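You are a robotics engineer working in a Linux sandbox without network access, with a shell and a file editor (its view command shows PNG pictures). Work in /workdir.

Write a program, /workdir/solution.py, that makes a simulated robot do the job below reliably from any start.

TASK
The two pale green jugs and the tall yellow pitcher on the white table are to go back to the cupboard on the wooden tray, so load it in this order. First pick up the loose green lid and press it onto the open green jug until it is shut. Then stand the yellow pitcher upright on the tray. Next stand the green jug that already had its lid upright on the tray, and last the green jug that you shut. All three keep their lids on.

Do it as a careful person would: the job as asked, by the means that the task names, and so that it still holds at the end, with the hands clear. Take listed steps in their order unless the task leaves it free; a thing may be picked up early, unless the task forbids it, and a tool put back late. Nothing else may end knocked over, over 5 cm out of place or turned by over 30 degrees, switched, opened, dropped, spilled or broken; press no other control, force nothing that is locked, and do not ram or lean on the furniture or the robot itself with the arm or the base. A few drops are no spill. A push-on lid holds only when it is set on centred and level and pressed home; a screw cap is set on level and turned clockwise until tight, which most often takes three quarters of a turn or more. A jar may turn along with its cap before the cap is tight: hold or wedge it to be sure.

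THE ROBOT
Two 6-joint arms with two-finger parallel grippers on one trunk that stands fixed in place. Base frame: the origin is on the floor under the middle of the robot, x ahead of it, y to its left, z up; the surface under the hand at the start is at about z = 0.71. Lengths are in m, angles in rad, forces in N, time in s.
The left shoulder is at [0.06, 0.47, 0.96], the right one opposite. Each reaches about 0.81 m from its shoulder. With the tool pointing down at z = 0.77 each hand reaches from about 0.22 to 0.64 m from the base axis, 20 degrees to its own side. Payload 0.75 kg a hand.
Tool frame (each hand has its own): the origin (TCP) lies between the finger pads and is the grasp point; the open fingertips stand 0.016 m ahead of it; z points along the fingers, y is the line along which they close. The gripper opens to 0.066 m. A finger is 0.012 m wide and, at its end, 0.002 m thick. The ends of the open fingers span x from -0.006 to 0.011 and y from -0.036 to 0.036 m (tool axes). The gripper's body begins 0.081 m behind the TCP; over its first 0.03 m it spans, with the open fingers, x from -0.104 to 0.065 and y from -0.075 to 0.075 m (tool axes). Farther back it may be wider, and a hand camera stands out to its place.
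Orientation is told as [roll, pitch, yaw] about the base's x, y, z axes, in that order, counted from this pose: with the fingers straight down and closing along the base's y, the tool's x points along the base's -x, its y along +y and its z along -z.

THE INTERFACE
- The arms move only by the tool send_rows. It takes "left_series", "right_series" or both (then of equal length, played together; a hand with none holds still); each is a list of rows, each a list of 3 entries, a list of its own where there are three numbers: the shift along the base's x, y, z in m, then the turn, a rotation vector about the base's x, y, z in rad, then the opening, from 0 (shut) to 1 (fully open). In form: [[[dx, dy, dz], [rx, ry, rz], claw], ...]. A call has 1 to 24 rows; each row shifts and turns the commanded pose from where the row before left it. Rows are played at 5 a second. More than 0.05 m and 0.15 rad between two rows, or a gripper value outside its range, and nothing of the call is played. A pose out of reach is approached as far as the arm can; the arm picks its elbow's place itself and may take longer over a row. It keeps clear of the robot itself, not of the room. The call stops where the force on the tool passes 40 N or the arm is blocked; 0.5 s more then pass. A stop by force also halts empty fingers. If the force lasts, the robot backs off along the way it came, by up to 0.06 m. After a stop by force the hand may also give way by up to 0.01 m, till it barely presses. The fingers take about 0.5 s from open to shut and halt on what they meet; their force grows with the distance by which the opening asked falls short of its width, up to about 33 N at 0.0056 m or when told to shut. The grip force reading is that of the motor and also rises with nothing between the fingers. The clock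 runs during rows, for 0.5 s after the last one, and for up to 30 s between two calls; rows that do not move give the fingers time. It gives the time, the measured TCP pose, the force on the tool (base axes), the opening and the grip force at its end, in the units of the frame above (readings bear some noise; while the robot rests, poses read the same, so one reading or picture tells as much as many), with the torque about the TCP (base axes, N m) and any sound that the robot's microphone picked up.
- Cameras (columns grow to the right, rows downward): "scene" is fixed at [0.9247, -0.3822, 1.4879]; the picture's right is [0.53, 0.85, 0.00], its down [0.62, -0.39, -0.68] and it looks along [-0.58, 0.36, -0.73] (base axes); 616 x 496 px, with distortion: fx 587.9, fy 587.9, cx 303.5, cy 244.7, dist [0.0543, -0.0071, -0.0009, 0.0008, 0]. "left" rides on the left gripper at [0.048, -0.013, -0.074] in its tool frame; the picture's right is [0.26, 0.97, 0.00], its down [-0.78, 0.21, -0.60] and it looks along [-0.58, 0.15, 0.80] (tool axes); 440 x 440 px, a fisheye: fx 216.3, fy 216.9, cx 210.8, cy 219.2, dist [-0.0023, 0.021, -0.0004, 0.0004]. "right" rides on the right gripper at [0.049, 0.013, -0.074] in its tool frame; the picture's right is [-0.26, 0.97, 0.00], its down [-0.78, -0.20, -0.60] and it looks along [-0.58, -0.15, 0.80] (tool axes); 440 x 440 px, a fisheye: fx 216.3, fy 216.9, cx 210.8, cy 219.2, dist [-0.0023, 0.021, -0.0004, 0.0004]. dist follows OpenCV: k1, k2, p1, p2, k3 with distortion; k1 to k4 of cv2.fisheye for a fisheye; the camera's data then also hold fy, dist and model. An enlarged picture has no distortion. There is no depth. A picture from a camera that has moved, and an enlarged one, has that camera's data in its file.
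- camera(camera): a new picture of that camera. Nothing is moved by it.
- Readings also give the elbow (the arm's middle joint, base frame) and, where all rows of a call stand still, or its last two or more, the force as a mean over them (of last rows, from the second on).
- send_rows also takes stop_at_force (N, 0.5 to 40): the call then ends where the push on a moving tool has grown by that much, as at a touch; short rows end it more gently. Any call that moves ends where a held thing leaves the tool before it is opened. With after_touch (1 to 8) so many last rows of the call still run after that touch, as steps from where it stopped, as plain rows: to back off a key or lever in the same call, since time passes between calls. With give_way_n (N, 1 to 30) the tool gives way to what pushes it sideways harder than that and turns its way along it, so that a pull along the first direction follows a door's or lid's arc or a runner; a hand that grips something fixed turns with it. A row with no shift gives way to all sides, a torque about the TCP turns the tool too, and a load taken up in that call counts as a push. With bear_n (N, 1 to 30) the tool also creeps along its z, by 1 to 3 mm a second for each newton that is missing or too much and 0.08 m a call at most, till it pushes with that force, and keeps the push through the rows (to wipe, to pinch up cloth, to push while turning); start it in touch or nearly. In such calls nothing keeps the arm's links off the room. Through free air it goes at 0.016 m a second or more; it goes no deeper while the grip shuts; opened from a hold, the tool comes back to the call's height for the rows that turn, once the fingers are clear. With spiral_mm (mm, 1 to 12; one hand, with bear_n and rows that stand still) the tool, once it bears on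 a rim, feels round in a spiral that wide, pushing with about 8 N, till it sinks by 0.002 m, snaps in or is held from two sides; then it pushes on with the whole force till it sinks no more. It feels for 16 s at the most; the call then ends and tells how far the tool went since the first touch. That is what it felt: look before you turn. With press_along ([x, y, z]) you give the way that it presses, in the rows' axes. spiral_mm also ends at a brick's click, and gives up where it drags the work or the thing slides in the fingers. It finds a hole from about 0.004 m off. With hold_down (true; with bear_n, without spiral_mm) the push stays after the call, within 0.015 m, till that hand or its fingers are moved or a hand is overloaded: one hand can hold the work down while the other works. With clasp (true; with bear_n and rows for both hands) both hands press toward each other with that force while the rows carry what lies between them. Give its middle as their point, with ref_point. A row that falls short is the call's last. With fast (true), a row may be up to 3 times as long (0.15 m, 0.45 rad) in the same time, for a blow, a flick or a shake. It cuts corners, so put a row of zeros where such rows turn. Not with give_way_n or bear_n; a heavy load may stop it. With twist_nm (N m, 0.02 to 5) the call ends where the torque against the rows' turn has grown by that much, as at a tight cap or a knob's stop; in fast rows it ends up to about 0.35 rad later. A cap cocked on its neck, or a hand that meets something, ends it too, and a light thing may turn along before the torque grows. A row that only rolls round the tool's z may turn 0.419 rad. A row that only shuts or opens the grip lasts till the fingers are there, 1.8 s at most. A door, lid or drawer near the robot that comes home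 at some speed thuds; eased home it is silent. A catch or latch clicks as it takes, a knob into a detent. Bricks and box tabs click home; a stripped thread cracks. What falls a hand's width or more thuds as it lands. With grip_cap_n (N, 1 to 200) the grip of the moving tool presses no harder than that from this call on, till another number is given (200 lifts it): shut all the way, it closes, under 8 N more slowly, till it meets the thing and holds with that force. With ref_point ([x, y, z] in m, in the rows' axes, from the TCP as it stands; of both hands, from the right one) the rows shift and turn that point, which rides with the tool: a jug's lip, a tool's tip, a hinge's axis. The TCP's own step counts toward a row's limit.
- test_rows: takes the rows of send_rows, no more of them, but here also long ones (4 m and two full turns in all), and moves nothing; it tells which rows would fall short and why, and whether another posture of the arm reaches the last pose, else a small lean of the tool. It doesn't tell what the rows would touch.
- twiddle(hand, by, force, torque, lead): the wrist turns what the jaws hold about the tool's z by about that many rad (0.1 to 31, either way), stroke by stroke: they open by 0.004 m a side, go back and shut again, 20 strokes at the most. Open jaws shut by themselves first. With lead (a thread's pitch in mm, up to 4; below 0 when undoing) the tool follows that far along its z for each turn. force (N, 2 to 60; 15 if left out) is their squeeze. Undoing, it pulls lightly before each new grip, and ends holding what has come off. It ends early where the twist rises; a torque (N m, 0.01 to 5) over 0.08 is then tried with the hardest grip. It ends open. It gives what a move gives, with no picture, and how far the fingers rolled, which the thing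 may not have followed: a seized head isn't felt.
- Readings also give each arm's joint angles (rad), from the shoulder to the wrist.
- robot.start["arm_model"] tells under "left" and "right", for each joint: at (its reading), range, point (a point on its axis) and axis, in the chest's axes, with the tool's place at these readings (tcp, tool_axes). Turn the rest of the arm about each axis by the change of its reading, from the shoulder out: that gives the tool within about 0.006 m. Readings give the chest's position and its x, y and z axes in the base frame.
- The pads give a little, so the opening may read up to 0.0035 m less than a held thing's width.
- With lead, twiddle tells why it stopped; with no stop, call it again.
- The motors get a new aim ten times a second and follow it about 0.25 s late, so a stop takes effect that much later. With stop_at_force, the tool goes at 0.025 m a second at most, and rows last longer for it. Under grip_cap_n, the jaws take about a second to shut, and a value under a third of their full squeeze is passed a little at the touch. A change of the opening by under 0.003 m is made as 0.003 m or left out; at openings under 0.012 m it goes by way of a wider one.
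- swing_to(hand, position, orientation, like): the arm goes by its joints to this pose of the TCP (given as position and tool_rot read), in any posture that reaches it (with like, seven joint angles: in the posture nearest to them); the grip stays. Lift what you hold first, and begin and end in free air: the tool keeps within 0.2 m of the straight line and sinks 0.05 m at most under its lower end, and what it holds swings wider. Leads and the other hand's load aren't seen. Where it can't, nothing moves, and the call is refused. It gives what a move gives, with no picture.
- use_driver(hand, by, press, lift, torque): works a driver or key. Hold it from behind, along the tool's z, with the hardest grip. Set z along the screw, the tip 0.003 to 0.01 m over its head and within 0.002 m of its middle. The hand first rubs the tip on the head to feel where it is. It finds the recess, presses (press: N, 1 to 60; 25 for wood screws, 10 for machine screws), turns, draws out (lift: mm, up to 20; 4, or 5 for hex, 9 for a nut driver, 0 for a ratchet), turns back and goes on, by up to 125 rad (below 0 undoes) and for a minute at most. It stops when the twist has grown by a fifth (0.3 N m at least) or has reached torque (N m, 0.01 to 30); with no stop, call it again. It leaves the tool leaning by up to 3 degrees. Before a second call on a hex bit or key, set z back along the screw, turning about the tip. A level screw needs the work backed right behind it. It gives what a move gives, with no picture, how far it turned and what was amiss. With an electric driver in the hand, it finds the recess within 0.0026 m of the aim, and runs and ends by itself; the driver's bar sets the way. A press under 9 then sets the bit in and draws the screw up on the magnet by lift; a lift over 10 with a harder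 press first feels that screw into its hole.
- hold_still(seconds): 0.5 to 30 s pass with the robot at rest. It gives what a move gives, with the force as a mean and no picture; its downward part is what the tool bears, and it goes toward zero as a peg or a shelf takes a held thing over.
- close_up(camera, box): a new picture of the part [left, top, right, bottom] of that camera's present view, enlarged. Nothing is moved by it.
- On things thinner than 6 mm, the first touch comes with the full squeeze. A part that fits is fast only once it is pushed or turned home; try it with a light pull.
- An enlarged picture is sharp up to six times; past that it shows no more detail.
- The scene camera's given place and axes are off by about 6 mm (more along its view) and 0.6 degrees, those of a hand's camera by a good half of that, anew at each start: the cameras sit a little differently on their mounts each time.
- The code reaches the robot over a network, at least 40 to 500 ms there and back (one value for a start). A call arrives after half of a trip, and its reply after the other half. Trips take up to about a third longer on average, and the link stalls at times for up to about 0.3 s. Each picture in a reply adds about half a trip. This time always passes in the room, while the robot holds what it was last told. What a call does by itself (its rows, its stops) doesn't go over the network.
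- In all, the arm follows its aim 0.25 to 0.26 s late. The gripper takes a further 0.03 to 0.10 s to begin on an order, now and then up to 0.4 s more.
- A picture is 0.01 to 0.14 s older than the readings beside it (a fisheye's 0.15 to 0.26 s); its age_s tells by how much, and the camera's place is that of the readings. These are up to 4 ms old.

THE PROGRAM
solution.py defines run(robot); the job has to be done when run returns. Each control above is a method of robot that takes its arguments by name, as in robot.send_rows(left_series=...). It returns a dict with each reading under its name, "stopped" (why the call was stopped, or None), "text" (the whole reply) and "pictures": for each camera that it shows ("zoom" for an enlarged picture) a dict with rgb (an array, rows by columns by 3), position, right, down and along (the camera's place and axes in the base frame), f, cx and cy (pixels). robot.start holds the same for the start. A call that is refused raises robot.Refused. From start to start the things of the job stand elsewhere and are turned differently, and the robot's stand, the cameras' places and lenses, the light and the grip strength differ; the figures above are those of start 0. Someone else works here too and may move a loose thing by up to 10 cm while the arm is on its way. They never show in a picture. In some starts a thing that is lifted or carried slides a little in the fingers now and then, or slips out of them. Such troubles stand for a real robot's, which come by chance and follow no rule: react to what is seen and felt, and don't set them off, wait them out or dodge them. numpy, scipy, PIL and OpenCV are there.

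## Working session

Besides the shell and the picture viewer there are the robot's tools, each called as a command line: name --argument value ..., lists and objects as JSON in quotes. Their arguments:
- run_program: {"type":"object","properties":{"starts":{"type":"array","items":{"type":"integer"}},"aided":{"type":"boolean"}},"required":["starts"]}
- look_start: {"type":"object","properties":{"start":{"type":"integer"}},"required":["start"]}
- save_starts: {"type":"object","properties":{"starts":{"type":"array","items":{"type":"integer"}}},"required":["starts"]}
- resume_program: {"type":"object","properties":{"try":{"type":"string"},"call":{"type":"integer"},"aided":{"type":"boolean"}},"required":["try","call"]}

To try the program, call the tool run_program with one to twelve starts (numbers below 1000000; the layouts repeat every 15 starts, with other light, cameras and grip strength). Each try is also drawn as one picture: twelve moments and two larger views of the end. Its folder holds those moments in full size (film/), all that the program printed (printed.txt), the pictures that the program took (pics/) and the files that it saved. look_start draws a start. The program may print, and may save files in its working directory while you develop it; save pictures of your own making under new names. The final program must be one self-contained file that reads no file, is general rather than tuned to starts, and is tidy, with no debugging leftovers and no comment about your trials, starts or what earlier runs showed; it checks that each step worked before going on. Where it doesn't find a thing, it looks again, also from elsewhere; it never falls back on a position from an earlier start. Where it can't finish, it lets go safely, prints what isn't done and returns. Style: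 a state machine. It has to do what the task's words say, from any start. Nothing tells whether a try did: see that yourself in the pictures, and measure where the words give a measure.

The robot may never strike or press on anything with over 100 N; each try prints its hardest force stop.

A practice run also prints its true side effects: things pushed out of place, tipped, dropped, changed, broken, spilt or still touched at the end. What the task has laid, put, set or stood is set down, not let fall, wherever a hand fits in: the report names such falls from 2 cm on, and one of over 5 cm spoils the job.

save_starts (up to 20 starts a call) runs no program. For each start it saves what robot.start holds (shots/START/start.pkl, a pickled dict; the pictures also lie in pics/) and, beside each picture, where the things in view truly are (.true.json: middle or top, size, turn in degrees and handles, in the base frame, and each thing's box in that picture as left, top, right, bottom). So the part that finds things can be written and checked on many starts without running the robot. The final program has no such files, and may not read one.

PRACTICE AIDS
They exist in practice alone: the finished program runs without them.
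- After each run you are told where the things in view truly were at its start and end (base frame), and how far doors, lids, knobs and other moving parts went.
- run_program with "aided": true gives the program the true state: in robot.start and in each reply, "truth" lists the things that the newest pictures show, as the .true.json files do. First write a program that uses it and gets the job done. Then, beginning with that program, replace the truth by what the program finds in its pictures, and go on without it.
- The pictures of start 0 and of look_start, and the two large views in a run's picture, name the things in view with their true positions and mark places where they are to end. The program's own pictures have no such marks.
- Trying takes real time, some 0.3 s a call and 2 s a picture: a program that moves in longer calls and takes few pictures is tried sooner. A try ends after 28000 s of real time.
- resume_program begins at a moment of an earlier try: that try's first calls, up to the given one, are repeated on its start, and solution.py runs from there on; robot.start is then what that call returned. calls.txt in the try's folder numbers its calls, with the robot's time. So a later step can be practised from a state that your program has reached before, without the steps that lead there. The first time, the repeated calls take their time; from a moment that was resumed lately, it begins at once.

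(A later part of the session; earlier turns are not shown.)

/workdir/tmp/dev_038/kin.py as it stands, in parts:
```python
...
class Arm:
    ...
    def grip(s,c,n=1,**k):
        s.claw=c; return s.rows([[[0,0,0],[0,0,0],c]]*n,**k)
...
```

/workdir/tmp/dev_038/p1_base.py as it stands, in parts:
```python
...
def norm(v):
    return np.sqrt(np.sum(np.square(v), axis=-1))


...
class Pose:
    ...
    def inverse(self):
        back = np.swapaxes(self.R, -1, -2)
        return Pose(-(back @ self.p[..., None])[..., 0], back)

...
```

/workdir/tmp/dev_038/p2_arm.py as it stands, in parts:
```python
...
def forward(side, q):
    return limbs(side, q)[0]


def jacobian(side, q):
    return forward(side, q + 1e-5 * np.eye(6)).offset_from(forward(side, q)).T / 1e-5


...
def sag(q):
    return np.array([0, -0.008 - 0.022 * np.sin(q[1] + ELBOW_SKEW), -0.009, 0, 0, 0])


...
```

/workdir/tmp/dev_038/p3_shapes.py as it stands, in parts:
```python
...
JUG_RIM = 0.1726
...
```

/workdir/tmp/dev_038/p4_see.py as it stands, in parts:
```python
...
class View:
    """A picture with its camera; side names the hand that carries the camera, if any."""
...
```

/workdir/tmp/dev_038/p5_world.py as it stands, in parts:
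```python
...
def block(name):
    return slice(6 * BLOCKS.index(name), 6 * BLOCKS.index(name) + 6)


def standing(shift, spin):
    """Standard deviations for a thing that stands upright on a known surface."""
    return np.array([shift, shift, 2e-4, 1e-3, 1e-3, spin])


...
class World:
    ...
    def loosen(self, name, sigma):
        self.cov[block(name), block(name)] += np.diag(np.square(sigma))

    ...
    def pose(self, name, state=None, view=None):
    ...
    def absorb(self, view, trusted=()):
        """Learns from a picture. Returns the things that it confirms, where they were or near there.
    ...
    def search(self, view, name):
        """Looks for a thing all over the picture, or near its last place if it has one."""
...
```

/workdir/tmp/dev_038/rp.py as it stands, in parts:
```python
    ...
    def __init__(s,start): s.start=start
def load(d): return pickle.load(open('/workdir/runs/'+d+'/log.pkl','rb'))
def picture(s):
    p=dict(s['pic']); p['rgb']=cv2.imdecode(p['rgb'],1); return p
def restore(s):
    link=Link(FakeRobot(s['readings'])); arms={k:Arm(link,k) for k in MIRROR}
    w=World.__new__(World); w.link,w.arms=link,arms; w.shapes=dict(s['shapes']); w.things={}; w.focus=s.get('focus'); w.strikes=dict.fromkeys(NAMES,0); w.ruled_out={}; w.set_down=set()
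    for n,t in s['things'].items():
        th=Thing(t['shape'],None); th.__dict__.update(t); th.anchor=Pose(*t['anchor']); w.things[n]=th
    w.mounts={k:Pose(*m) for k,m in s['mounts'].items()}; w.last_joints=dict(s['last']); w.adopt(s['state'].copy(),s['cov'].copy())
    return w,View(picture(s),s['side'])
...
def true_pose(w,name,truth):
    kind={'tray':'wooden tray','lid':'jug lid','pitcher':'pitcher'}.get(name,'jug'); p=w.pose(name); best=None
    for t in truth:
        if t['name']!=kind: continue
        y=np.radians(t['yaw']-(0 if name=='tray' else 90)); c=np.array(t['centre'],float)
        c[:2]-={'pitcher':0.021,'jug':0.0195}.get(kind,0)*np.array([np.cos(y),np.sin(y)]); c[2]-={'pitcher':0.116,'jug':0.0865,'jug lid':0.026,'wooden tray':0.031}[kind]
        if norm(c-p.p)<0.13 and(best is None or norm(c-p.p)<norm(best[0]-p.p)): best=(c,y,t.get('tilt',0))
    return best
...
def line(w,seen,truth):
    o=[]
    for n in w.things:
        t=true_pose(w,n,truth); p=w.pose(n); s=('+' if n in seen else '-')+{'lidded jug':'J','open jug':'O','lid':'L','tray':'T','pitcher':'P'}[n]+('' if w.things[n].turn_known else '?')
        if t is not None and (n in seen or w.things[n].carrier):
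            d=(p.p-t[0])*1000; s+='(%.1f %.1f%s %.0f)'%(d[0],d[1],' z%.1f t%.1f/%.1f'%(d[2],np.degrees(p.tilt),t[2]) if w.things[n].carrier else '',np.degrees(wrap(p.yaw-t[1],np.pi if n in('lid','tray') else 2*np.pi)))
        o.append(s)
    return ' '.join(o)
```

```bash
cd /workdir; for d in 022_start3004 023_start439177 032_start3022 037_start5007 037_start5012 038_start271516; do echo "== $d"; awk '/^BRING/{f=1} /^RELEASE/{if(f)exit} f' runs/$d/log.txt | sed -E 's/ [+-][PTJ]\??(\([^)]*\))?//g' | cut -c1-130 | head -34; done
```

```text
== 022_start3004
BRING lid call 36 t 57 w 0.0094
  o020 scene 0.5s +L(15.5 0.4 z2.9 t0.4/1.0 -5) +O(11.7 1.4 -2)
  o021 scene 0.4s +L(15.6 0.3 z2.3 t0.5/1.0 -5) +O(11.5 1.5 -1)
  o022 right 0.4s +L(12.8 1.5 z-0.5 t0.6/1.0 -5) +O(12.0 1.4 -1)
INSERT lid call 41 t 66 w 0.0094
   INJECT {'kind': 'slip', 'state': 'insert', 'step': 'lid', 'open': 0.025, 'send': 3, 'done': 1} 1
   width after slip 0.0
insert: injected: the thing left the tool
RECOVER lid call 45 t 77 w 0.0000
REGRIP lid call 45 t 77 w 0.0000
   descend below 25.6 strain 0.7
LIFT lid call 63 t 95 w 0.0094
  o023 scene 0.5s +L(15.3 1.8 z1.8 t1.9/0.0 -5) +O(13.1 1.3 -1)
  o024 scene 0.4s +L(15.5 1.4 z0.8 t1.3/0.0 -6) +O(13.0 1.5 -1)
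  o025 right 0.4s +L(12.8 1.9 z-1.6 t0.9/0.0 -6) +O(13.5 1.2 -1)
BRING lid call 67 t 97 w 0.0094
  o026 scene 0.5s +L(13.6 1.1 z0.1 t0.5/1.0 -6) +O(13.6 1.0 -1)
  o027 scene 0.4s +L(14.5 0.7 z0.1 t0.3/1.0 -6) +O(13.5 1.1 -1)
  o028 right 0.4s +L(13.2 1.0 z-0.2 t0.2/1.0 -6) +O(13.7 1.0 -1)
INSERT lid call 71 t 101 w 0.0094
  o029 scene 0.4s +L(14.1 1.4 z0.0 t0.8/1.0 -7) +O(13.9 0.9 -1)
  o030 scene 0.4s +L(15.5 1.0 z-0.1 t0.6/1.0 -7) +O(13.9 1.1 -1)
  o031 right 0.3s +L(14.3 1.8 z-0.7 t0.7/1.0 -7) -O
   descend below 12.9 strain 13.8
  o032 scene 0.4s +L(13.7 1.4 z-1.3 t1.7/5.0 -6) +O(12.9 0.8 -1)
  o033 scene 0.4s +L(15.0 0.5 z-0.6 t4.5/5.0 -6) +O(13.1 0.9 -1)
  o034 right 0.3s +L(14.4 0.3 z-2.1 t4.6/5.0 -6) +O(13.6 0.9 -1)
  o035 scene 0.4s +L(13.6 0.9 z-1.0 t0.7/0.0 -6) +O(13.6 0.8 -1)
  o036 scene 0.3s +L(14.4 0.6 z-0.8 t0.8/0.0 -6) +O(13.5 0.9 -1)
  o037 right 0.3s +L(13.3 2.2 z-0.1 t0.8/0.0 -6) -O
   descend below 25.3 strain -0.9
PRESS lid call 132 t 163 w 0.0094
   heard snap call 138 t 168.1
== 023_start439177
BRING lid call 45 t 75 w 0.0092
  o023 scene 1.4s +L +O
  o024 scene 0.5s +L +O
  o025 left 0.6s +L +O
INSERT lid call 49 t 83 w 0.0092
  o026 scene 0.6s +L +O
  o027 scene 0.5s +L +O
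  o028 left 0.5s +L +O
   descend below 3.3 strain 20.5
  o029 scene 1.5s +L +O
  o030 scene 0.6s +L +O
  o031 left 0.5s +L +O
   descend below 5.3 strain 22.2
  o032 scene 0.6s +L +O
  o033 scene 0.5s +L +O
  o034 left 0.4s +L +O
   descend below 4.5 strain 22.0
  o035 scene 0.6s +L +O
  o036 scene 0.5s +L +O
  o037 left 0.5s +L +O
   descend below 22.4 strain 20.3
PRESS lid call 148 t 183 w 0.0092
   heard snap call 152 t 186.1
== 032_start3022
BRING lid call 40 t 59 w 0.0094
  o022 scene 0.5s +L(-1.9 -2.3 z1.0 t1.0/0.0 -10) +O(-3.1 -0.5 -1)
  o023 scene 0.4s +L(-1.8 -3.4 z2.0 t1.2/0.0 -9) +O(-2.9 -0.4 -1)
  o024 left 0.4s +L(-1.8 -0.1 z0.1 t0.5/0.0 -8) +O(-2.4 -1.0 -1)
   INJECT {'kind': 'move', 'state': 'insert', 'step': 'lid', 'things': ['open jug'], 'by': (0.0, -0.09, 0.0), 'blind': 0, 'done': 
INSERT lid call 44 t 64 w 0.0094
insert: a pose is out of reach
RECOVER lid call 44 t 64 w 0.0094
PUT_BACK lid call 44 t 64 w 0.0094
LOWER lid call 46 t 70 w 0.0094
  o025 scene 2.2s +L(-2.0 -2.3 z0.4 t0.6/0.0 -7) +O?(-3.2 -0.6 -0)
  o026 scene 0.4s +L(-2.8 -4.8 z2.1 t1.4/0.0 -7) -O?
  o027 left 0.3s +L(-2.2 -3.2 z2.1 t0.3/0.0 -6) -O?
  o028 scene 1.2s +L(-2.4 -1.8 z-0.1 t0.3/0.0 -6) +O(-3.1 -0.9 -1)
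  o029 scene 0.4s +L(-3.1 -2.7 z1.6 t1.2/0.0 -6) -O
  o030 left 0.3s +L(-2.7 -2.3 z0.0 t0.6/0.0 -6) -O
   descend below 0.2 strain 6.9
== 037_start5007
BRING lid call 39 t 56 w 0.0092
  o022 scene 0.4s +L(18.1 -6.6 z0.8 t1.1/1.0 -7) +O(15.8 -5.6 0)
  o023 scene 0.4s +L(18.3 -5.3 z1.5 t0.2/1.0 -8) +O(15.5 -5.6 0)
  o024 right 0.4s +L(16.0 -4.3 z0.3 t1.0/1.0 -8) +O(14.1 -5.6 -0)
INSERT lid call 44 t 64 w 0.0092
  o025 scene 0.4s +L(14.7 -5.7 z-1.2 t0.4/1.0 -7) +O(13.8 -5.1 -0)
  o026 scene 0.4s +L(14.5 -5.1 z-1.1 t0.8/1.0 -7) +O(13.5 -5.0 -0)
  o027 right 0.4s +L(13.2 -4.8 z-0.9 t0.9/1.0 -6) +O(12.9 -4.7 0)
   descend below 12.3 strain 14.8
  o028 scene 1.6s +L(14.9 -3.9 z1.2 t0.4/13.0 -6) +O?(18.5 -6.7 -16)
  o029 scene 1.1s +L(16.0 -5.1 z1.8 t1.1/13.0 -5) +O?(13.7 -5.4 -17)
  o030 right 0.3s +L(10.6 -5.9 z0.9 t3.5/14.0 -5) -O?
BRING lid call 75 t 94 w 0.0092
  o031 scene 1.1s +L(10.7 -7.3 z-0.4 t3.7/10.0 -8) +O?(12.8 -4.9 -17)
  o032 scene 1.0s +L(11.6 -6.1 z0.9 t5.9/10.0 -5) +O?(12.4 -4.5 -17)
  o033 right 1.0s +L(7.5 -5.8 z0.9 t8.3/10.0 -4) +O?(11.3 -4.1 -17)
INSERT lid call 79 t 98 w 0.0092
  o034 scene 1.0s +L(12.3 -3.9 z-0.4 t0.3/2.0 -4) +O?(11.3 -4.2 -17)
  o035 scene 1.0s +L(12.9 -3.8 z-0.2 t0.3/2.0 -4) +O?(11.2 -4.0 -17)
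  o036 right 1.1s +L(11.5 -3.7 z-2.3 t0.2/1.0 -4) +O?(10.9 -3.7 -17)
   descend below 24.7 strain 3.4
PRESS lid call 99 t 121 w 0.0092
   heard snap call 106 t 126.2
== 037_start5012
BRING lid call 51 t 93 w 0.0092
  o022 scene 0.4s +L(-2.7 -8.3 z0.8 t0.9/1.0 -3) +O(-2.6 -7.8 -1)
  o023 scene 0.4s +L(-2.1 -9.4 z2.1 t0.8/1.0 -3) +O(-2.5 -7.7 -1)
  o024 left 0.4s +L(-3.7 -5.5 z1.1 t0.6/1.0 -4) +O(-2.7 -6.4 -1)
INSERT lid call 55 t 101 w 0.0092
  o025 scene 0.5s +L(-3.3 -7.2 z0.8 t0.3/1.0 -4) +O(-2.8 -6.3 -1)
  o026 scene 0.4s +L(-2.5 -7.2 z1.2 t0.1/1.0 -5) +O(-2.7 -6.1 -1)
  o027 left 0.4s +L(-3.6 -5.8 z-1.8 t0.4/1.0 -5) +O(-2.7 -6.3 -1)
   descend below 4.6 strain 14.4
  o028 scene 0.4s +L(-3.2 -6.7 z-0.6 t1.5/4.0 -5) +O(-2.8 -6.3 -1)
  o029 scene 0.3s +L(-2.8 -9.5 z0.3 t3.9/4.0 -5) +O(-2.8 -6.3 -1)
  o030 left 0.3s +L(-3.2 -9.7 z0.9 t4.4/4.0 -5) +O(-2.8 -6.3 -1)
  o031 scene 0.4s +L(-3.2 -7.3 z-0.5 t0.7/1.0 -5) +O(-3.0 -6.3 -1)
  o032 scene 0.4s +L(-2.8 -7.7 z0.9 t1.0/1.0 -6) +O(-2.9 -6.2 -2)
  o033 left 0.4s +L(-2.0 -7.0 z1.2 t1.1/1.0 -5) +O(-2.7 -6.3 -2)
   descend below 25.0 strain 7.6
PRESS lid call 120 t 184 w 0.0092
   heard snap call 125 t 190.2
== 038_start271516
BRING lid call 41 t 67 w 0.0092
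  o022 scene 0.5s +L(5.0 0.9 z2.5 t2.0/1.0 -8) +O(2.3 1.6 -1)
  o023 scene 0.4s +L(6.5 0.5 z3.9 t1.6/1.0 -8) +O(2.1 1.7 -0)
  o024 right 0.4s +L(2.1 1.9 z-0.1 t1.4/1.0 -8) +O(1.8 1.8 -1)
INSERT lid call 45 t 75 w 0.0092
  o025 scene 0.4s +L(2.2 1.2 z-0.7 t0.1/1.0 -8) +O(1.7 1.9 -1)
  o026 scene 0.4s +L(2.9 1.7 z-0.7 t0.3/1.0 -8) +O(1.5 2.2 -1)
  o027 right 0.4s +L(0.7 1.7 z-0.9 t0.2/1.0 -8) +O(1.2 2.3 -0)
   descend below 11.1 strain 13.5
  o028 scene 1.3s +L(-1.6 3.4 z-2.4 t1.0/11.0 -8) -O
  o029 scene 2.0s +L(2.9 5.1 z-2.4 t7.9/11.0 -8) +O?(0.2 2.8 -1)
  o030 right 1.2s +L(2.5 4.9 z-3.1 t8.4/12.0 -8) +O?(0.5 2.8 -2)
  o031 scene 1.1s +L(0.4 2.2 z-1.4 t0.5/3.0 -7) +O?(0.5 2.7 -2)
  o032 scene 1.1s +L(1.9 2.5 z-0.7 t2.3/3.0 -8) +O?(0.4 2.7 -2)
  o033 right 0.3s +L(1.2 2.7 z-2.0 t2.3/3.0 -7) -O?
  o034 scene 1.1s +L(0.3 2.5 z-0.7 t0.3/1.0 -8) +O?(0.6 2.8 -2)
  o035 scene 1.1s +L(1.2 2.8 z-1.6 t0.7/1.0 -8) +O?(0.5 2.9 -2)
  o036 right 0.3s +L(-0.7 3.0 z-1.5 t0.7/1.0 -8) -O?
   descend below 25.2 strain 1.8
PRESS lid call 93 t 135 w 0.0092
   heard snap call 100 t 142.1
```

```bash
cd /workdir/dev; cat lab.py; cat > in1.py <<'E'
from rp import *
import glob,sys,re
from multiprocessing import Pool
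def one(d):
    try: S,T=load(d)
    except Exception as e: return None
    ks=[k for k,s in enumerate(S) if s['step']=='insert']
    if not ks: return None
    L=open('/workdir/runs/'+d+'/log.txt').read()
    m=re.search(r'INSERT.*?\n((?:  o.*\n)+)   descend below (\S+) strain (\S+)',L)
    if not m: return None
    k=int(re.findall(r'o(\d\d\d)',m.group(1))[-1]); s=S[k]
    try:
        w,v=restore(s); w.absorb(v,trusted={'open jug','pitcher','tray','lidded jug'})
    except Exception as e: return d+' '+repr(e)
    side=w.things['lid'].carrier; t0=s['readings']['time']; g=w.grip('lid'); O=w.pose('open jug')
    tr=[t for t in T if t['t']>t0 and t['state']=='insert'][:14]
    out=[]; 
    lid0=w.pose('lid'); rel=O.inverse()(lid0.p)
    tl,to=true_pose(w,'lid',s['truth'] or []),true_pose(w,'open jug',s['truth'] or [])
    tru='' if tl is None or to is None else 'true(%.1f %.1f)'%tuple((O.R.T@(tl[0]-to[0]))[:2]*1000)
    P=np.array([O.inverse()((forward(side,t['q'])@g).p) for t in tr]); P[:,2]-=JUG_RIM
    tilt=[np.degrees((forward(side,t['q'])@g).tilt) for t in tr]
    i=np.argmax(P[:,2]<0.0005)
    return '%-18s %s %5s yaw %4.0f rel0(%.1f %.1f %.1f) %-16s | '%(d,side[0],m.group(2),np.degrees(O.yaw),rel[0]*1e3,rel[1]*1e3,(rel[2]-JUG_RIM)*1e3,tru)+' '.join('(%.1f %.1f %.1f)'%tuple(p*1e3) for p in P[max(i-2,0):i+2])+' t%.1f'%tilt[i]
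ds=sorted(p.split('/')[-2] for p in glob.glob('/workdir/runs/0[23]*/log.pkl') if p.split('/')[-2][:3]>='023')
with Pool(4) as p:
    for r in p.map(one,ds):
        if r: print(r)
E
nproc; timeout 500 python3 in1.py
```

```text
import sys,pickle,glob,time
sys.path.insert(0,'/workdir/dev')
import data
from mont import mont
def use(*files):
    g=sys._getframe(1).f_globals
    for f in files: exec(compile(open('/workdir/dev/'+f).read(),f,'exec'),g)
    for k,v in g.items(): globals().setdefault(k,v)
    np.set_printoptions(suppress=True,linewidth=200,precision=4)
def truth_poses(things):
    return {k:Pose.upright(v[0],v[1],0.719 if k=='lid' else 0.71,v[2]) for k,v in data.poses(things).items()}
def read_pose(o,h): return Pose(o[h+'_position'],Rotation.from_euler('xyz',o[h+'_tool_rot']).as_matrix()@DOWN)
def draw(view,shapes,poses,scale=1,gain=1.5,match=False):
    im=cv2.resize(np.clip(view.rgb*gain,0,255).astype(np.uint8),None,fx=scale,fy=scale,interpolation=cv2.INTER_CUBIC)
    for o in outlines(view,shapes,poses):
        for p in view.project(poses[o.name](o.points)):
            cv2.circle(im,tuple(np.round(((p+.5)*scale-.5)*16).astype(int)),12,(255,0,0) if o.cue!='tint' else (0,0,255),-1,cv2.LINE_AA,4)
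    return im
2
023_start106841    l  25.8 yaw  135 rel0(-0.2 1.3 12.2)                  | (-0.7 -0.1 2.4) (-0.3 0.6 2.1) (0.3 0.3 -0.2) (-0.2 0.2 -1.7) t0.2
023_start217554    r  25.2 yaw  179 rel0(-0.4 -1.1 12.2)                  | (0.0 0.3 2.5) (-1.0 1.5 1.3) (0.8 -0.8 -2.1) (-0.8 -0.2 -5.1) t0.2
023_start328460    r  25.1 yaw  180 rel0(-0.7 -0.3 12.2)                  | (0.5 -0.1 2.3) (-0.2 0.5 0.5) (0.0 0.4 -2.4) (0.3 -0.5 -5.9) t0.1
023_start439177    l   3.3 yaw  135 rel0(-0.3 -0.3 12.2)                  | (1.0 2.3 8.9) (-0.5 -0.7 4.0) (-0.1 -1.4 -0.2) (-1.5 -0.3 -1.3) t0.3
023_start51003     r  25.8 yaw -180 rel0(-0.5 0.4 11.8)                  | (1.2 0.0 4.3) (-1.1 -0.7 2.1) (-0.5 0.1 -1.1) (0.1 -0.1 -3.6) t0.0
023_start540982    l  25.2 yaw  134 rel0(-0.5 -0.0 12.3)                  | (-1.3 -0.6 6.1) (0.3 0.3 4.2) (0.7 0.7 -0.7) (0.0 1.3 -4.1) t0.1
023_start62719     r  24.8 yaw  180 rel0(-0.0 0.0 11.1)                  | (0.4 -0.1 5.3) (0.7 -0.3 2.2) (0.4 -0.3 -0.5) (-0.5 -0.4 -3.6) t0.1
023_start651395    r  25.2 yaw  179 rel0(-0.5 0.4 13.0)                  | (-0.4 -0.7 4.8) (-1.0 0.8 1.7) (-0.1 0.2 -1.8) (1.2 0.5 -5.3) t0.3
023_start73408     r  25.4 yaw -179 rel0(-0.8 0.1 11.7)                  | (0.1 1.1 3.2) (-0.3 -0.4 0.6) (0.5 0.1 -2.2) (-0.4 0.5 -5.2) t0.2
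023_start762806    l  26.5 yaw  134 rel0(0.9 -0.1 12.3)                  | (-0.1 -1.0 8.5) (-0.2 0.9 6.2) (0.8 -0.6 0.4) (-0.1 -1.6 -2.7) t0.2
023_start84127     l  25.5 yaw  135 rel0(-0.9 -0.2 6.5)                  | (0.8 0.9 2.2) (-0.0 0.1 -1.8) (0.1 -2.6 -7.6) t0.1
023_start95236     r  25.4 yaw  179 rel0(1.6 0.0 11.5)                  | (0.9 0.6 3.9) (-1.5 0.1 1.7) (-0.9 0.4 -0.3) (0.7 -0.5 -3.7) t0.3
024_start12366     r  25.2 yaw  179 rel0(-0.4 0.4 12.0)                  | (0.8 0.2 4.4) (-0.2 0.2 1.3) (-0.4 0.2 -2.3) (0.1 0.1 -4.6) t0.2
024_start23498     r  26.5 yaw  179 rel0(-1.2 -0.7 12.1)                  | (0.1 -0.3 3.7) (-0.0 -0.0 1.2) (-0.6 -0.3 -1.0) (-0.5 0.3 -3.9) t0.1
024_start3005      r  25.2 yaw  180 rel0(-0.7 0.8 13.2)                  | (0.1 -1.1 6.1) (-0.3 0.8 2.7) (0.4 1.7 -0.3) (0.2 -0.6 -2.7) t0.2
024_start3006      r  24.9 yaw  179 rel0(-1.3 -0.8 11.9)                  | (-0.5 0.4 5.1) (-0.2 -0.3 2.1) (-0.2 0.9 -1.5) (-0.8 0.2 -3.9) t0.1
024_start34515     r  25.2 yaw  179 rel0(-0.0 -0.2 12.0)                  | (0.1 0.2 3.2) (-0.3 0.1 1.0) (-0.1 -0.1 -2.4) (0.8 0.2 -5.5) t0.0
024_start45617     l  25.3 yaw  136 rel0(0.8 -0.5 11.4)                  | (-0.4 1.2 4.4) (-0.4 1.2 1.8) (-0.7 -1.1 -0.9) (-1.1 -1.1 -1.1) t0.1
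024_start870015    r  25.0 yaw  180 rel0(0.8 -0.2 11.9)                  | (0.4 0.5 4.8) (-0.1 -0.2 2.5) (-0.7 -0.7 -0.5) (0.4 0.5 -4.3) t0.1
024_start981228    r  25.4 yaw  180 rel0(-0.0 -0.6 12.0)                  | (-0.0 0.2 2.9) (0.2 -0.2 0.7) (1.2 -0.1 -3.3) (-0.8 -0.4 -5.5) t0.4
025_start3007      l  26.2 yaw  134 rel0(-0.6 0.8 12.7) true(-1.0 0.8)   | (-0.0 -1.6 6.0) (0.2 0.7 0.6) (0.9 0.8 -0.5) (-0.9 -1.8 -3.9) t0.2
025_start3008      r  25.3 yaw -180 rel0(-0.3 -0.5 11.5) true(-1.5 0.0)   | (0.4 -0.7 5.9) (0.8 0.0 2.4) (-1.4 -0.5 -1.5) (-1.3 -0.4 -2.6) t0.1
025_start3009      r  24.6 yaw  179 rel0(-0.9 0.0 11.4) true(-0.6 -0.0)  | (-1.8 -0.9 5.4) (-0.4 0.1 1.9) (0.5 0.4 -1.2) (1.0 0.4 -2.9) t0.1
026_start3010      r  25.1 yaw -179 rel0(0.1 -0.7 12.3) true(0.6 -0.0)   | (0.6 0.5 5.2) (-0.8 0.1 3.1) (-0.0 0.5 -1.7) (-0.0 -0.6 -2.6) t0.1
026_start3011      l  25.0 yaw  136 rel0(-0.2 0.5 11.9) true(0.5 -0.6)   | (0.1 1.1 7.8) (0.0 0.0 3.7) (1.0 -0.2 -1.9) (0.2 -0.4 -2.9) t0.3
029_start271516    r  24.7 yaw  180 rel0(-0.7 -0.4 12.3) true(0.5 -0.7)   | (0.2 1.4 5.0) (-0.0 -0.5 2.0) (-0.5 -0.2 -0.8) (-0.2 0.5 -3.7) t0.2
029_start422233    r  25.5 yaw  180 rel0(0.0 0.1 11.6) true(-0.6 0.2)   | (0.4 1.0 3.5) (0.4 0.7 0.9) (-1.0 -0.8 -1.4) (-0.5 0.3 -4.6) t0.4
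029_start759316    r  25.6 yaw  180 rel0(0.5 0.3 11.7) true(-0.6 -0.1)  | (0.1 -0.9 5.2) (0.4 -0.6 2.9) (-1.0 0.1 0.0) (0.7 -0.3 -2.9) t0.2
030_start271516    r  24.8 yaw  180 rel0(0.2 0.4 10.6) true(-0.6 0.3)   | (0.3 0.8 4.1) (0.2 0.2 0.9) (0.6 0.3 -2.3) (-1.0 0.7 -5.2) t0.4
030_start3000      r  25.3 yaw -180 rel0(0.3 -0.3 11.5) true(0.5 -1.0)   | (-0.6 0.2 4.0) (-0.4 0.0 0.7) (0.0 0.1 -2.1) (0.1 0.8 -6.0) t0.1
030_start3001      r  25.1 yaw  179 rel0(-0.6 -0.4 11.7) true(-1.6 -1.1)  | (0.5 -0.6 5.2) (-0.3 0.2 2.0) (-0.1 -0.8 -1.8) (1.4 0.4 -6.1) t0.1
030_start3003      r  25.1 yaw -179 rel0(0.0 0.8 6.0) true(-0.7 2.2)   | (0.2 1.1 3.6) (-0.1 -0.8 2.9) (-0.2 1.0 -1.8) (-0.7 -0.4 -4.7) t0.2
030_start422233    r  25.1 yaw  180 rel0(-0.8 0.2 12.5) true(-0.6 0.2)   | (0.6 0.5 5.9) (-0.6 -0.3 3.2) (-0.2 -0.5 0.3) (0.2 0.5 -2.7) t0.1
031_start3007      r  25.3 yaw  135 rel0(0.2 -0.9 12.3) true(0.3 -0.6)   | (-0.3 -0.2 5.1) (1.1 0.5 1.6) (-0.2 0.1 -0.5) (-0.2 -0.1 -3.8) t0.2
031_start3011      r  25.4 yaw  135 rel0(-0.4 0.6 12.6) true(-0.9 -0.5)  | (0.1 -0.1 5.8) (-0.7 0.1 3.3) (-0.0 -0.1 -1.2) (1.0 0.8 -3.1) t0.4
031_start3017      r  25.0 yaw  135 rel0(-1.0 0.3 12.1) true(-1.9 1.3)   | (0.8 -4.0 3.7) (0.0 -0.1 0.6) (-0.1 1.2 -3.7) (-0.1 0.1 -6.3) t0.4
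032_start3002      r  25.1 yaw  134 rel0(0.1 -0.5 12.8) true(-0.5 -0.2)  | (-0.3 0.5 3.8) (0.7 -0.6 0.8) (-0.3 -0.4 -1.0) (-0.4 -0.3 -3.9) t0.1
032_start3015      r  25.2 yaw  180 rel0(0.2 0.9 12.1) true(0.4 0.8)    | (0.3 -0.5 4.2) (-1.0 0.8 1.4) (-0.3 -0.2 -1.0) (0.2 -0.6 -3.5) t0.1
032_start3017      r  25.6 yaw  135 rel0(0.0 -0.4 12.1) true(-0.4 0.0)   | (0.1 -0.2 6.8) (-0.3 0.3 3.7) (-0.7 0.5 -0.4) (-0.4 0.9 -2.4) t0.3
032_start3022      l  25.2 yaw  135 rel0(0.2 -0.7 11.4) true(0.6 -0.7)   | (-0.1 0.3 4.9) (-0.3 -0.1 2.3) (0.5 -1.1 -2.0) (0.2 1.5 -4.3) t0.2
032_start3026      l  25.0 yaw  133 rel0(-0.8 0.2 12.8) true(-0.5 -0.2)  | (0.1 0.4 5.9) (0.0 -1.3 3.6) (-0.5 -1.0 -0.7) (-2.7 -0.4 -3.3) t0.2
032_start3032      l  24.7 yaw  135 rel0(0.7 -0.1 13.1) true(0.5 -0.7)   | (0.5 -0.1 8.9) (-0.7 -0.0 4.2) (0.7 -0.2 -0.7) (-0.2 -1.0 -3.7) t0.4
033_start3002      r  24.9 yaw  134 rel0(0.0 -1.3 12.9) true(-0.6 -1.6)  | (-0.1 -1.7 3.5) (0.0 -1.2 1.1) (-0.0 0.6 -1.9) (-0.3 0.6 -4.8) t0.2
033_start3015      r  25.3 yaw  180 rel0(-0.9 0.9 10.5) true(0.4 -0.3)   | (-0.6 -0.4 7.3) (-1.2 0.3 4.5) (0.5 -0.2 0.4) (-0.6 -1.1 -1.4) t0.0
033_start3017      l  26.1 yaw  135 rel0(-0.8 -0.5 12.5) true(-1.7 -0.0)  | (-0.3 0.1 5.4) (-0.4 -0.2 2.5) (0.2 -1.3 -3.1) (-0.1 0.6 -5.4) t0.4
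033_start3022      l  25.9 yaw  135 rel0(-0.7 -0.8 12.4) true(-1.6 -1.4)  | (0.6 1.2 9.0) (1.1 0.7 4.4) (-0.3 -0.3 -1.0) (-0.1 0.0 -3.9) t0.2
037_start193847    l  26.3 yaw  134 rel0(-1.4 0.1 12.4) true(-2.6 0.7)   | (0.1 0.9 3.5) (0.6 1.1 1.1) (-1.6 -0.5 -1.7) (-0.3 -0.4 -4.4) t0.3
037_start5001      r  25.0 yaw -180 rel0(-0.8 0.7 12.2) true(-0.5 1.0)   | (0.6 0.0 4.7) (-0.7 -0.1 3.1) (-0.0 1.5 -0.3) (-0.1 -0.8 -3.4) t0.3
037_start5002      l  24.9 yaw  135 rel0(0.1 -0.3 12.0) true(-0.6 0.1)   | (-0.3 -0.1 1.9) (-0.8 -0.4 0.8) (0.0 -1.0 -3.0) (-0.1 0.6 -6.2) t0.3
037_start5003      r  25.0 yaw  180 rel0(-0.1 -0.1 11.8) true(-0.8 0.2)   | (0.2 -0.0 4.5) (0.1 0.2 1.6) (-1.2 1.0 -1.0) (-0.3 -0.4 -3.6) t0.3
037_start5004      r  24.7 yaw  179 rel0(-1.0 -0.8 11.6) true(-1.6 -1.2)  | (0.4 1.4 5.2) (-0.2 0.1 3.3) (-0.2 -2.4 -0.0) (-1.3 -0.8 -0.9) t0.5
037_start5005      r  25.3 yaw -179 rel0(-0.5 0.2 12.6) true(0.4 -0.3)   | (0.7 -0.5 6.0) (-0.2 -1.1 3.0) (0.6 0.6 -2.7) (-0.0 0.2 -3.3) t0.1
037_start5006      l  25.5 yaw  135 rel0(-0.1 0.9 11.7) true(-0.9 0.9)   | (0.8 0.6 4.5) (0.1 1.0 3.0) (0.5 0.1 -2.1) (0.3 -1.2 -7.1) t0.1
037_start5007      r  12.3 yaw -180 rel0(-1.0 -1.1 12.2) true(-0.6 -1.2)  | (0.1 -0.7 3.6) (-0.2 0.0 0.5) (0.2 0.6 -2.3) (0.3 0.7 -3.1) t0.1
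037_start5008      r  25.1 yaw  180 rel0(0.2 0.4 11.6) true(0.3 0.3)    | (-0.1 -0.0 6.0) (-0.3 0.3 2.8) (0.7 1.1 -0.4) (-0.6 -0.8 -3.2) t0.2
037_start5009      r  25.6 yaw  180 rel0(-1.1 0.5 12.1) true(-0.3 -0.0)  | (-0.4 -0.0 6.4) (-0.4 0.3 3.4) (1.2 -0.8 -0.4) (0.3 -0.7 -1.4) t0.3
037_start5010      r  24.7 yaw  179 rel0(0.1 0.2 10.7) true(-0.5 -0.1)  | (0.4 0.4 4.7) (0.2 -0.2 1.6) (0.0 -0.7 -1.6) (-0.5 -0.0 -4.7) t0.1
037_start5012      l   4.6 yaw  134 rel0(0.2 -0.6 8.0) true(-0.9 -0.8)  | (0.0 -0.0 2.2) (0.3 -1.4 1.6) (0.3 -1.5 -0.8) (-1.6 1.3 0.1) t0.2
038_start271516    r  11.1 yaw  180 rel0(-0.1 -0.3 11.3) true(-0.5 -0.8)  | (0.3 0.5 6.3) (1.0 0.9 2.6) (-1.4 -0.9 0.5) (-1.7 -1.1 -0.6) t0.3
038_start333347    l  25.0 yaw  135 rel0(0.8 0.1 6.8) true(-0.4 -0.1)  | (1.2 0.9 5.7) (0.7 -1.2 -0.8) (-2.4 0.4 0.6) t0.6
038_start422233    r  24.7 yaw -180 rel0(-0.9 0.8 12.8) true(-0.5 1.2)   | (-0.6 0.2 3.6) (-0.1 0.5 1.1) (0.5 0.2 -1.8) (0.4 -0.2 -5.2) t0.4
038_start6001      r  25.6 yaw -180 rel0(-0.6 -0.6 11.4) true(-1.5 0.2)   | (0.1 0.3 4.8) (1.6 -0.2 1.9) (0.3 0.6 -0.9) (-1.4 0.2 -3.6) t0.4
038_start6002      l  25.9 yaw  134 rel0(-0.7 0.5 12.1) true(-1.1 0.9)   | (0.2 -0.3 4.3) (0.3 -0.9 1.3) (0.5 0.2 -4.1) (-2.0 -0.2 -3.8) t0.5
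038_start6005      r  24.6 yaw  179 rel0(-0.2 0.3 12.3) true(0.5 0.9)    | (0.7 1.3 4.1) (-0.8 -0.4 1.9) (-0.1 -1.2 -2.2) (0.5 0.3 -4.5) t0.1
038_start6007      l  25.7 yaw  136 rel0(-0.4 -0.8 10.9) true(0.4 0.7)    | (2.8 0.6 5.2) (0.4 -0.1 -0.2) (0.5 0.7 -4.6) t0.1
038_start6011      l  26.6 yaw  135 rel0(0.3 0.3 10.8) true(0.9 0.1)    | (-0.0 -0.5 4.2) (-0.6 0.6 1.3) (0.2 1.1 -0.1) (0.1 -0.7 -5.3) t0.2
038_start6017      l  25.0 yaw  133 rel0(-0.5 0.3 12.0) true(-2.4 0.8)   | (0.4 -1.8 4.4) (0.8 0.3 3.2) (-0.6 1.2 0.3) (-0.6 0.3 -1.4) t0.2
038_start6022      l  24.8 yaw  136 rel0(-0.5 0.5 11.7) true(0.4 0.8)    | (0.2 -0.0 6.2) (0.2 0.1 4.0) (0.1 -1.3 -0.8) (0.5 1.8 -5.2) t0.3
038_start6026      l  25.7 yaw  135 rel0(1.0 -0.8 12.0) true(0.5 -0.9)   | (-0.1 0.6 6.3) (-0.0 -1.0 1.1) (1.8 -1.0 -2.7) (-1.6 0.4 -3.6) t0.6
038_start759316    r  26.1 yaw  179 rel0(-1.5 -0.5 11.9) true(-1.7 -0.1)  | (-0.0 -0.2 4.2) (-2.3 -0.9 1.6) (-0.6 0.6 -0.7) (-0.3 -0.7 -3.4) t0.1
```

```bash
cd /workdir/dev; for f in ../runs/0[123]*/log.txt; do awk '/^INSERT/{f=1} /^(PRESS|RECOVER|PUT|LOWER|REGRIP)/{f=0} f&&/descend/{print int($3)}' $f; done | sort -n | uniq -c | tr '\n' ';'; echo
cat > in2.py <<'E'
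from rp import *
import glob,collections
R=collections.defaultdict(list)
for p in sorted(glob.glob('/workdir/runs/03[0-8]*/log.pkl')):
    d=p.split('/')[-2]; S,T=load(d)
    runs=[]; cur=[]
    for a,b in zip(T,T[1:]):
        if b['n']==a['n']+1 and b['t']-a['t']<1.15 and a['state']==b['state']: cur=cur or [a]; cur.append(b)
        else:
            if cur: runs.append(cur)
            cur=[]
    for r in runs:
        st=r[0]['state']
        if st not in('take','insert','carry'): continue
        if r[0]['tool'][2]-r[-1]['tool'][2]>0.012: continue
        lag=[jacobian(t['side'],t['q'])[:3]@(t['cmd']-t['q']-sag(t['q'])) for t in r]
        R[st].append((max(norm(l-lag[0]) for l in lag)*1e3,max(lag[0][2]-l[2] for l in lag)*1e3,len(r),max(abs(t['f'][2]) for t in r),max(norm(t['f']) for t in r),d))
for st,v in R.items():
    a=np.array([x[:5] for x in v]); print(st,len(a),np.percentile(a,[50,90,99,100],0).round(1).T.tolist()); print(sorted(v,reverse=True)[:3])
E
python3 in2.py; grep -n "JOINT_PLAY\|JOINT_STIFF" p2_arm.py | head -4
cat > in3.py <<'E'
from rp import *
for d,k in (('037_start5007',28),('038_start271516',28),('037_start5012',28)):
  S,T=load(d)
  for order in ((0,1,2),(2,1,0)):
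    for sg in (0.25,):
        w,_=restore(S[k]); w.loosen('lid',[0.002]*3+[0.05,sg,0.05]); w.loosen('open jug',standing(0.003,0.05))
        for j in order:
            s=S[k+j]; v=View(picture(s),s['side']); w.link.readings.update(s['readings']); seen=w.absorb(v)
            print(d,sg,s['side'],[x for x in line(w,seen,s['truth']).replace(') ',')|').split('|') if x[1] in 'LO' or '-O' in x],np.degrees(w.state[block('lid')][3:]).round(1))
E
python3 in3.py
```

```text
      5 0;      1 2;      2 3;      3 4;      1 5;      1 10;      1 11;      2 12;      1 22;     21 24;     83 25;      8 26;
take 156 [[4.2, 15.1, 27.8, 37.9], [0.0, 3.8, 17.9, 30.5], [2.0, 3.0, 5.9, 11.0], [6.2, 11.6, 15.7, 23.5], [15.1, 22.6, 27.0, 30.0]]
[(np.float64(37.89734814628621), np.float64(30.537162184519893), 11, 23.5, np.float64(26.16830143513331), '030_start271516'), (np.float64(30.440034578012337), np.float64(0.0), 7, 7.2, np.float64(22.71871475237981), '033_start3015'), (np.float64(25.647985380059552), np.float64(1.6307279229186062), 5, 6.3, np.float64(30.015329416816336), '032_start3017')]
insert 85 [[10.6, 20.5, 36.4, 36.9], [0.0, 5.8, 22.9, 26.8], [3.0, 8.0, 11.0, 11.0], [6.5, 9.3, 10.7, 12.0], [15.2, 29.5, 33.5, 34.7]]
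[(np.float64(36.88530949070024), np.float64(1.1686566905268516), 11, 8.4, np.float64(32.86046256521658), '032_start3032'), (np.float64(36.35080642020321), np.float64(0.0), 11, 7.2, np.float64(28.762997062197815), '038_start333347'), (np.float64(32.53435210294173), np.float64(0.0), 6, 7.9, np.float64(24.01790998400985), '037_start5006')]
carry 22 [[1.0, 17.6, 47.3, 49.6], [0.2, 16.5, 47.3, 49.5], [2.0, 2.0, 2.0, 2.0], [7.2, 15.2, 15.9, 16.0], [13.2, 20.2, 22.9, 23.1]]
[(np.float64(49.57208765975429), np.float64(49.54498500267541), 2, 8.6, np.float64(23.07401135476881), '033_start3017'), (np.float64(38.84557555685716), np.float64(38.7009695948421), 2, 14.8, np.float64(15.077466630704246), '033_start3017'), (np.float64(18.17087674659911), np.float64(16.942200416644397), 2, 14.6, np.float64(17.576689108020314), '033_start3015')]
9:JOINT_STIFFNESS = np.array([43.0, 265.0, 227.0, 10.0, 37.0, 10.0])
10:JOINT_PLAY = np.array([[0.002, 0.012, 0.005, 0.002, 0.002, 0.002],  # the lag that friction causes at once
130:        return self.command - q - sag(q) - np.sum(JOINT_PLAY * self.sense, 0)
173:            commands.append(q + lag + sag(q) + np.sum(JOINT_PLAY * self.sense, 0))
037_start5007 0.25 None ['+L(8.7 -4.2 z-0.1 t9.0/13.0 -8)', '+O?(17.8 -6.4 -16)'] [-2.5  6.4  4.5]
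037_start5007 0.25 None [] [0.  9.1 2.1]
037_start5007 0.25 right ['-J -O?'] [-0.2 10.3  1.2]
037_start5007 0.25 right ['-J -O'] [-0.8 10.5 -0.6]
037_start5007 0.25 None [] [-0.7 10.4 -0.7]
037_start5007 0.25 None ['+L(7.8 -6.1 z0.2 t12.3/13.0 -3)', '+O?(18.5 -6.1 -15)'] [-1.  10.3 -0.6]
038_start271516 0.25 None ['+L(7.7 3.6 z0.5 t12.5/11.0 -10)', '+O(0.2 2.2 -1)'] [  1.  -13.5   5.1]
038_start271516 0.25 None [] [ -0.1 -13.1   4.6]
038_start271516 0.25 right [] [ -0.7 -13.    3.9]
038_start271516 0.25 right [] [ -2.2 -13.6   1. ]
038_start271516 0.25 None [] [ -1.5 -12.9   1.5]
038_start271516 0.25 None ['+L(6.2 4.3 z-0.5 t12.0/11.0 -6)', '+O(1.6 2.1 0)'] [ -1.2 -12.9   1.7]
037_start5012 0.25 None ['+L(-2.8 -10.5 z1.9 t6.1/4.0 -5)', '+O(-3.1 -6.4 -1)'] [ 1.  -5.6 -0.5]
037_start5012 0.25 None [] [ 1.6 -4.8  0.1]
037_start5012 0.25 left ['+L(-3.2 -9.9 z1.1 t5.1/4.0 -6)'] [ 1.3 -4.6 -0. ]
037_start5012 0.25 left ['+L(-3.3 -9.5 z1.4 t4.9/4.0 -5)'] [ 0.6 -4.3 -0.5]
037_start5012 0.25 None [] [ 1.2 -4.4 -0.2]
037_start5012 0.25 None ['+L(-3.1 -9.5 z1.1 t5.2/4.0 -6)', '+O(-3.0 -6.1 -1)'] [ 1.3 -4.6 -0.2]
```

```bash
cd /workdir/dev; sed -i "s#runs/03\[0-8\]#runs/03[1-8]#; s#print(sorted(v,reverse=True)\[:3\])#print([(round(x[1],1),x[2],x[3],x[5]) for x in sorted(v,key=lambda x:-x[1])[:6]])#" in2.py; python3 in2.py | sed 's/np.float64//g'; grep -n "def settle" -A9 p2_arm.py; cat ed.py; cp -r /workdir/dev /workdir/tmp/dev_041
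```

```text
take 136 [[4.2, 15.0, 24.6, 30.4], [0.0, 2.9, 9.3, 16.3], [2.0, 3.0, 4.7, 7.0], [6.3, 11.6, 13.9, 17.1], [15.2, 22.0, 26.9, 30.0]]
[((16.3), 4, 5.4, '037_start5005'), ((10.4), 3, 11.7, '037_start5007'), ((7.2), 4, 8.5, '037_start5004'), ((6.0), 2, 8.3, '037_start5012'), ((5.6), 2, 7.2, '038_start333347'), ((5.2), 2, 3.7, '031_start3011')]
insert 78 [[9.0, 20.7, 36.5, 36.9], [0.0, 6.7, 23.2, 26.8], [3.0, 8.0, 11.0, 11.0], [6.4, 9.3, 10.8, 12.0], [15.4, 30.1, 33.6, 34.7]]
[((26.8), 8, 5.6, '038_start6007'), ((22.2), 2, 9.4, '037_start5012'), ((14.9), 3, 10.5, '037_start5007'), ((13.7), 2, 2.2, '037_start5012'), ((10.5), 2, 5.4, '037_start5004'), ((10.3), 2, 5.7, '037_start5003')]
carry 19 [[1.0, 22.3, 47.6, 49.6], [0.4, 21.3, 47.6, 49.5], [2.0, 2.0, 2.0, 2.0], [9.1, 15.3, 15.9, 16.0], [13.4, 20.7, 22.9, 23.1]]
[((49.5), 2, 8.6, '033_start3017'), ((38.7), 2, 14.8, '033_start3017'), ((16.9), 2, 14.6, '033_start3015'), ((12.4), 2, 14.0, '032_start3026'), ((7.8), 2, 15.2, '033_start3015'), ((0.9), 2, 0.2, '037_start5005')]
181:    def settle(self, goal, tolerance, tries=10):
182-        """Creeps on until the tool is within tolerance of where the joint angles goal put it."""
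183-        for _ in range(tries):
184-            q = self.joints
185-            miss = forward(self.side, goal).offset_from(forward(self.side, q))
186-            if max(norm(miss[:3]), 0.15 * norm(miss[3:])) < tolerance:
187-                break
188-            self.follow(np.where(np.abs(goal - q) > 0.4 * tolerance * np.array([1, 1, 2, 3, 3, 5]), goal, q))
189-
190-    def bear_down(self, force):
def sub(p,*pairs):
    p='/workdir/dev/'+p; s=open(p).read()
    for a,b in pairs:
        if isinstance(a,tuple):
            assert s.count(a[0])==1,(p,a,s.count(a[0])); i=s.index(a[0]); j=s.index(a[1],i) if a[1] else len(s); s=s[:i]+b+s[j:]
        else:
            assert s.count(a)==1,(p,a,s.count(a)); s=s.replace(a,b)
    open(p,'w').write(s)
```

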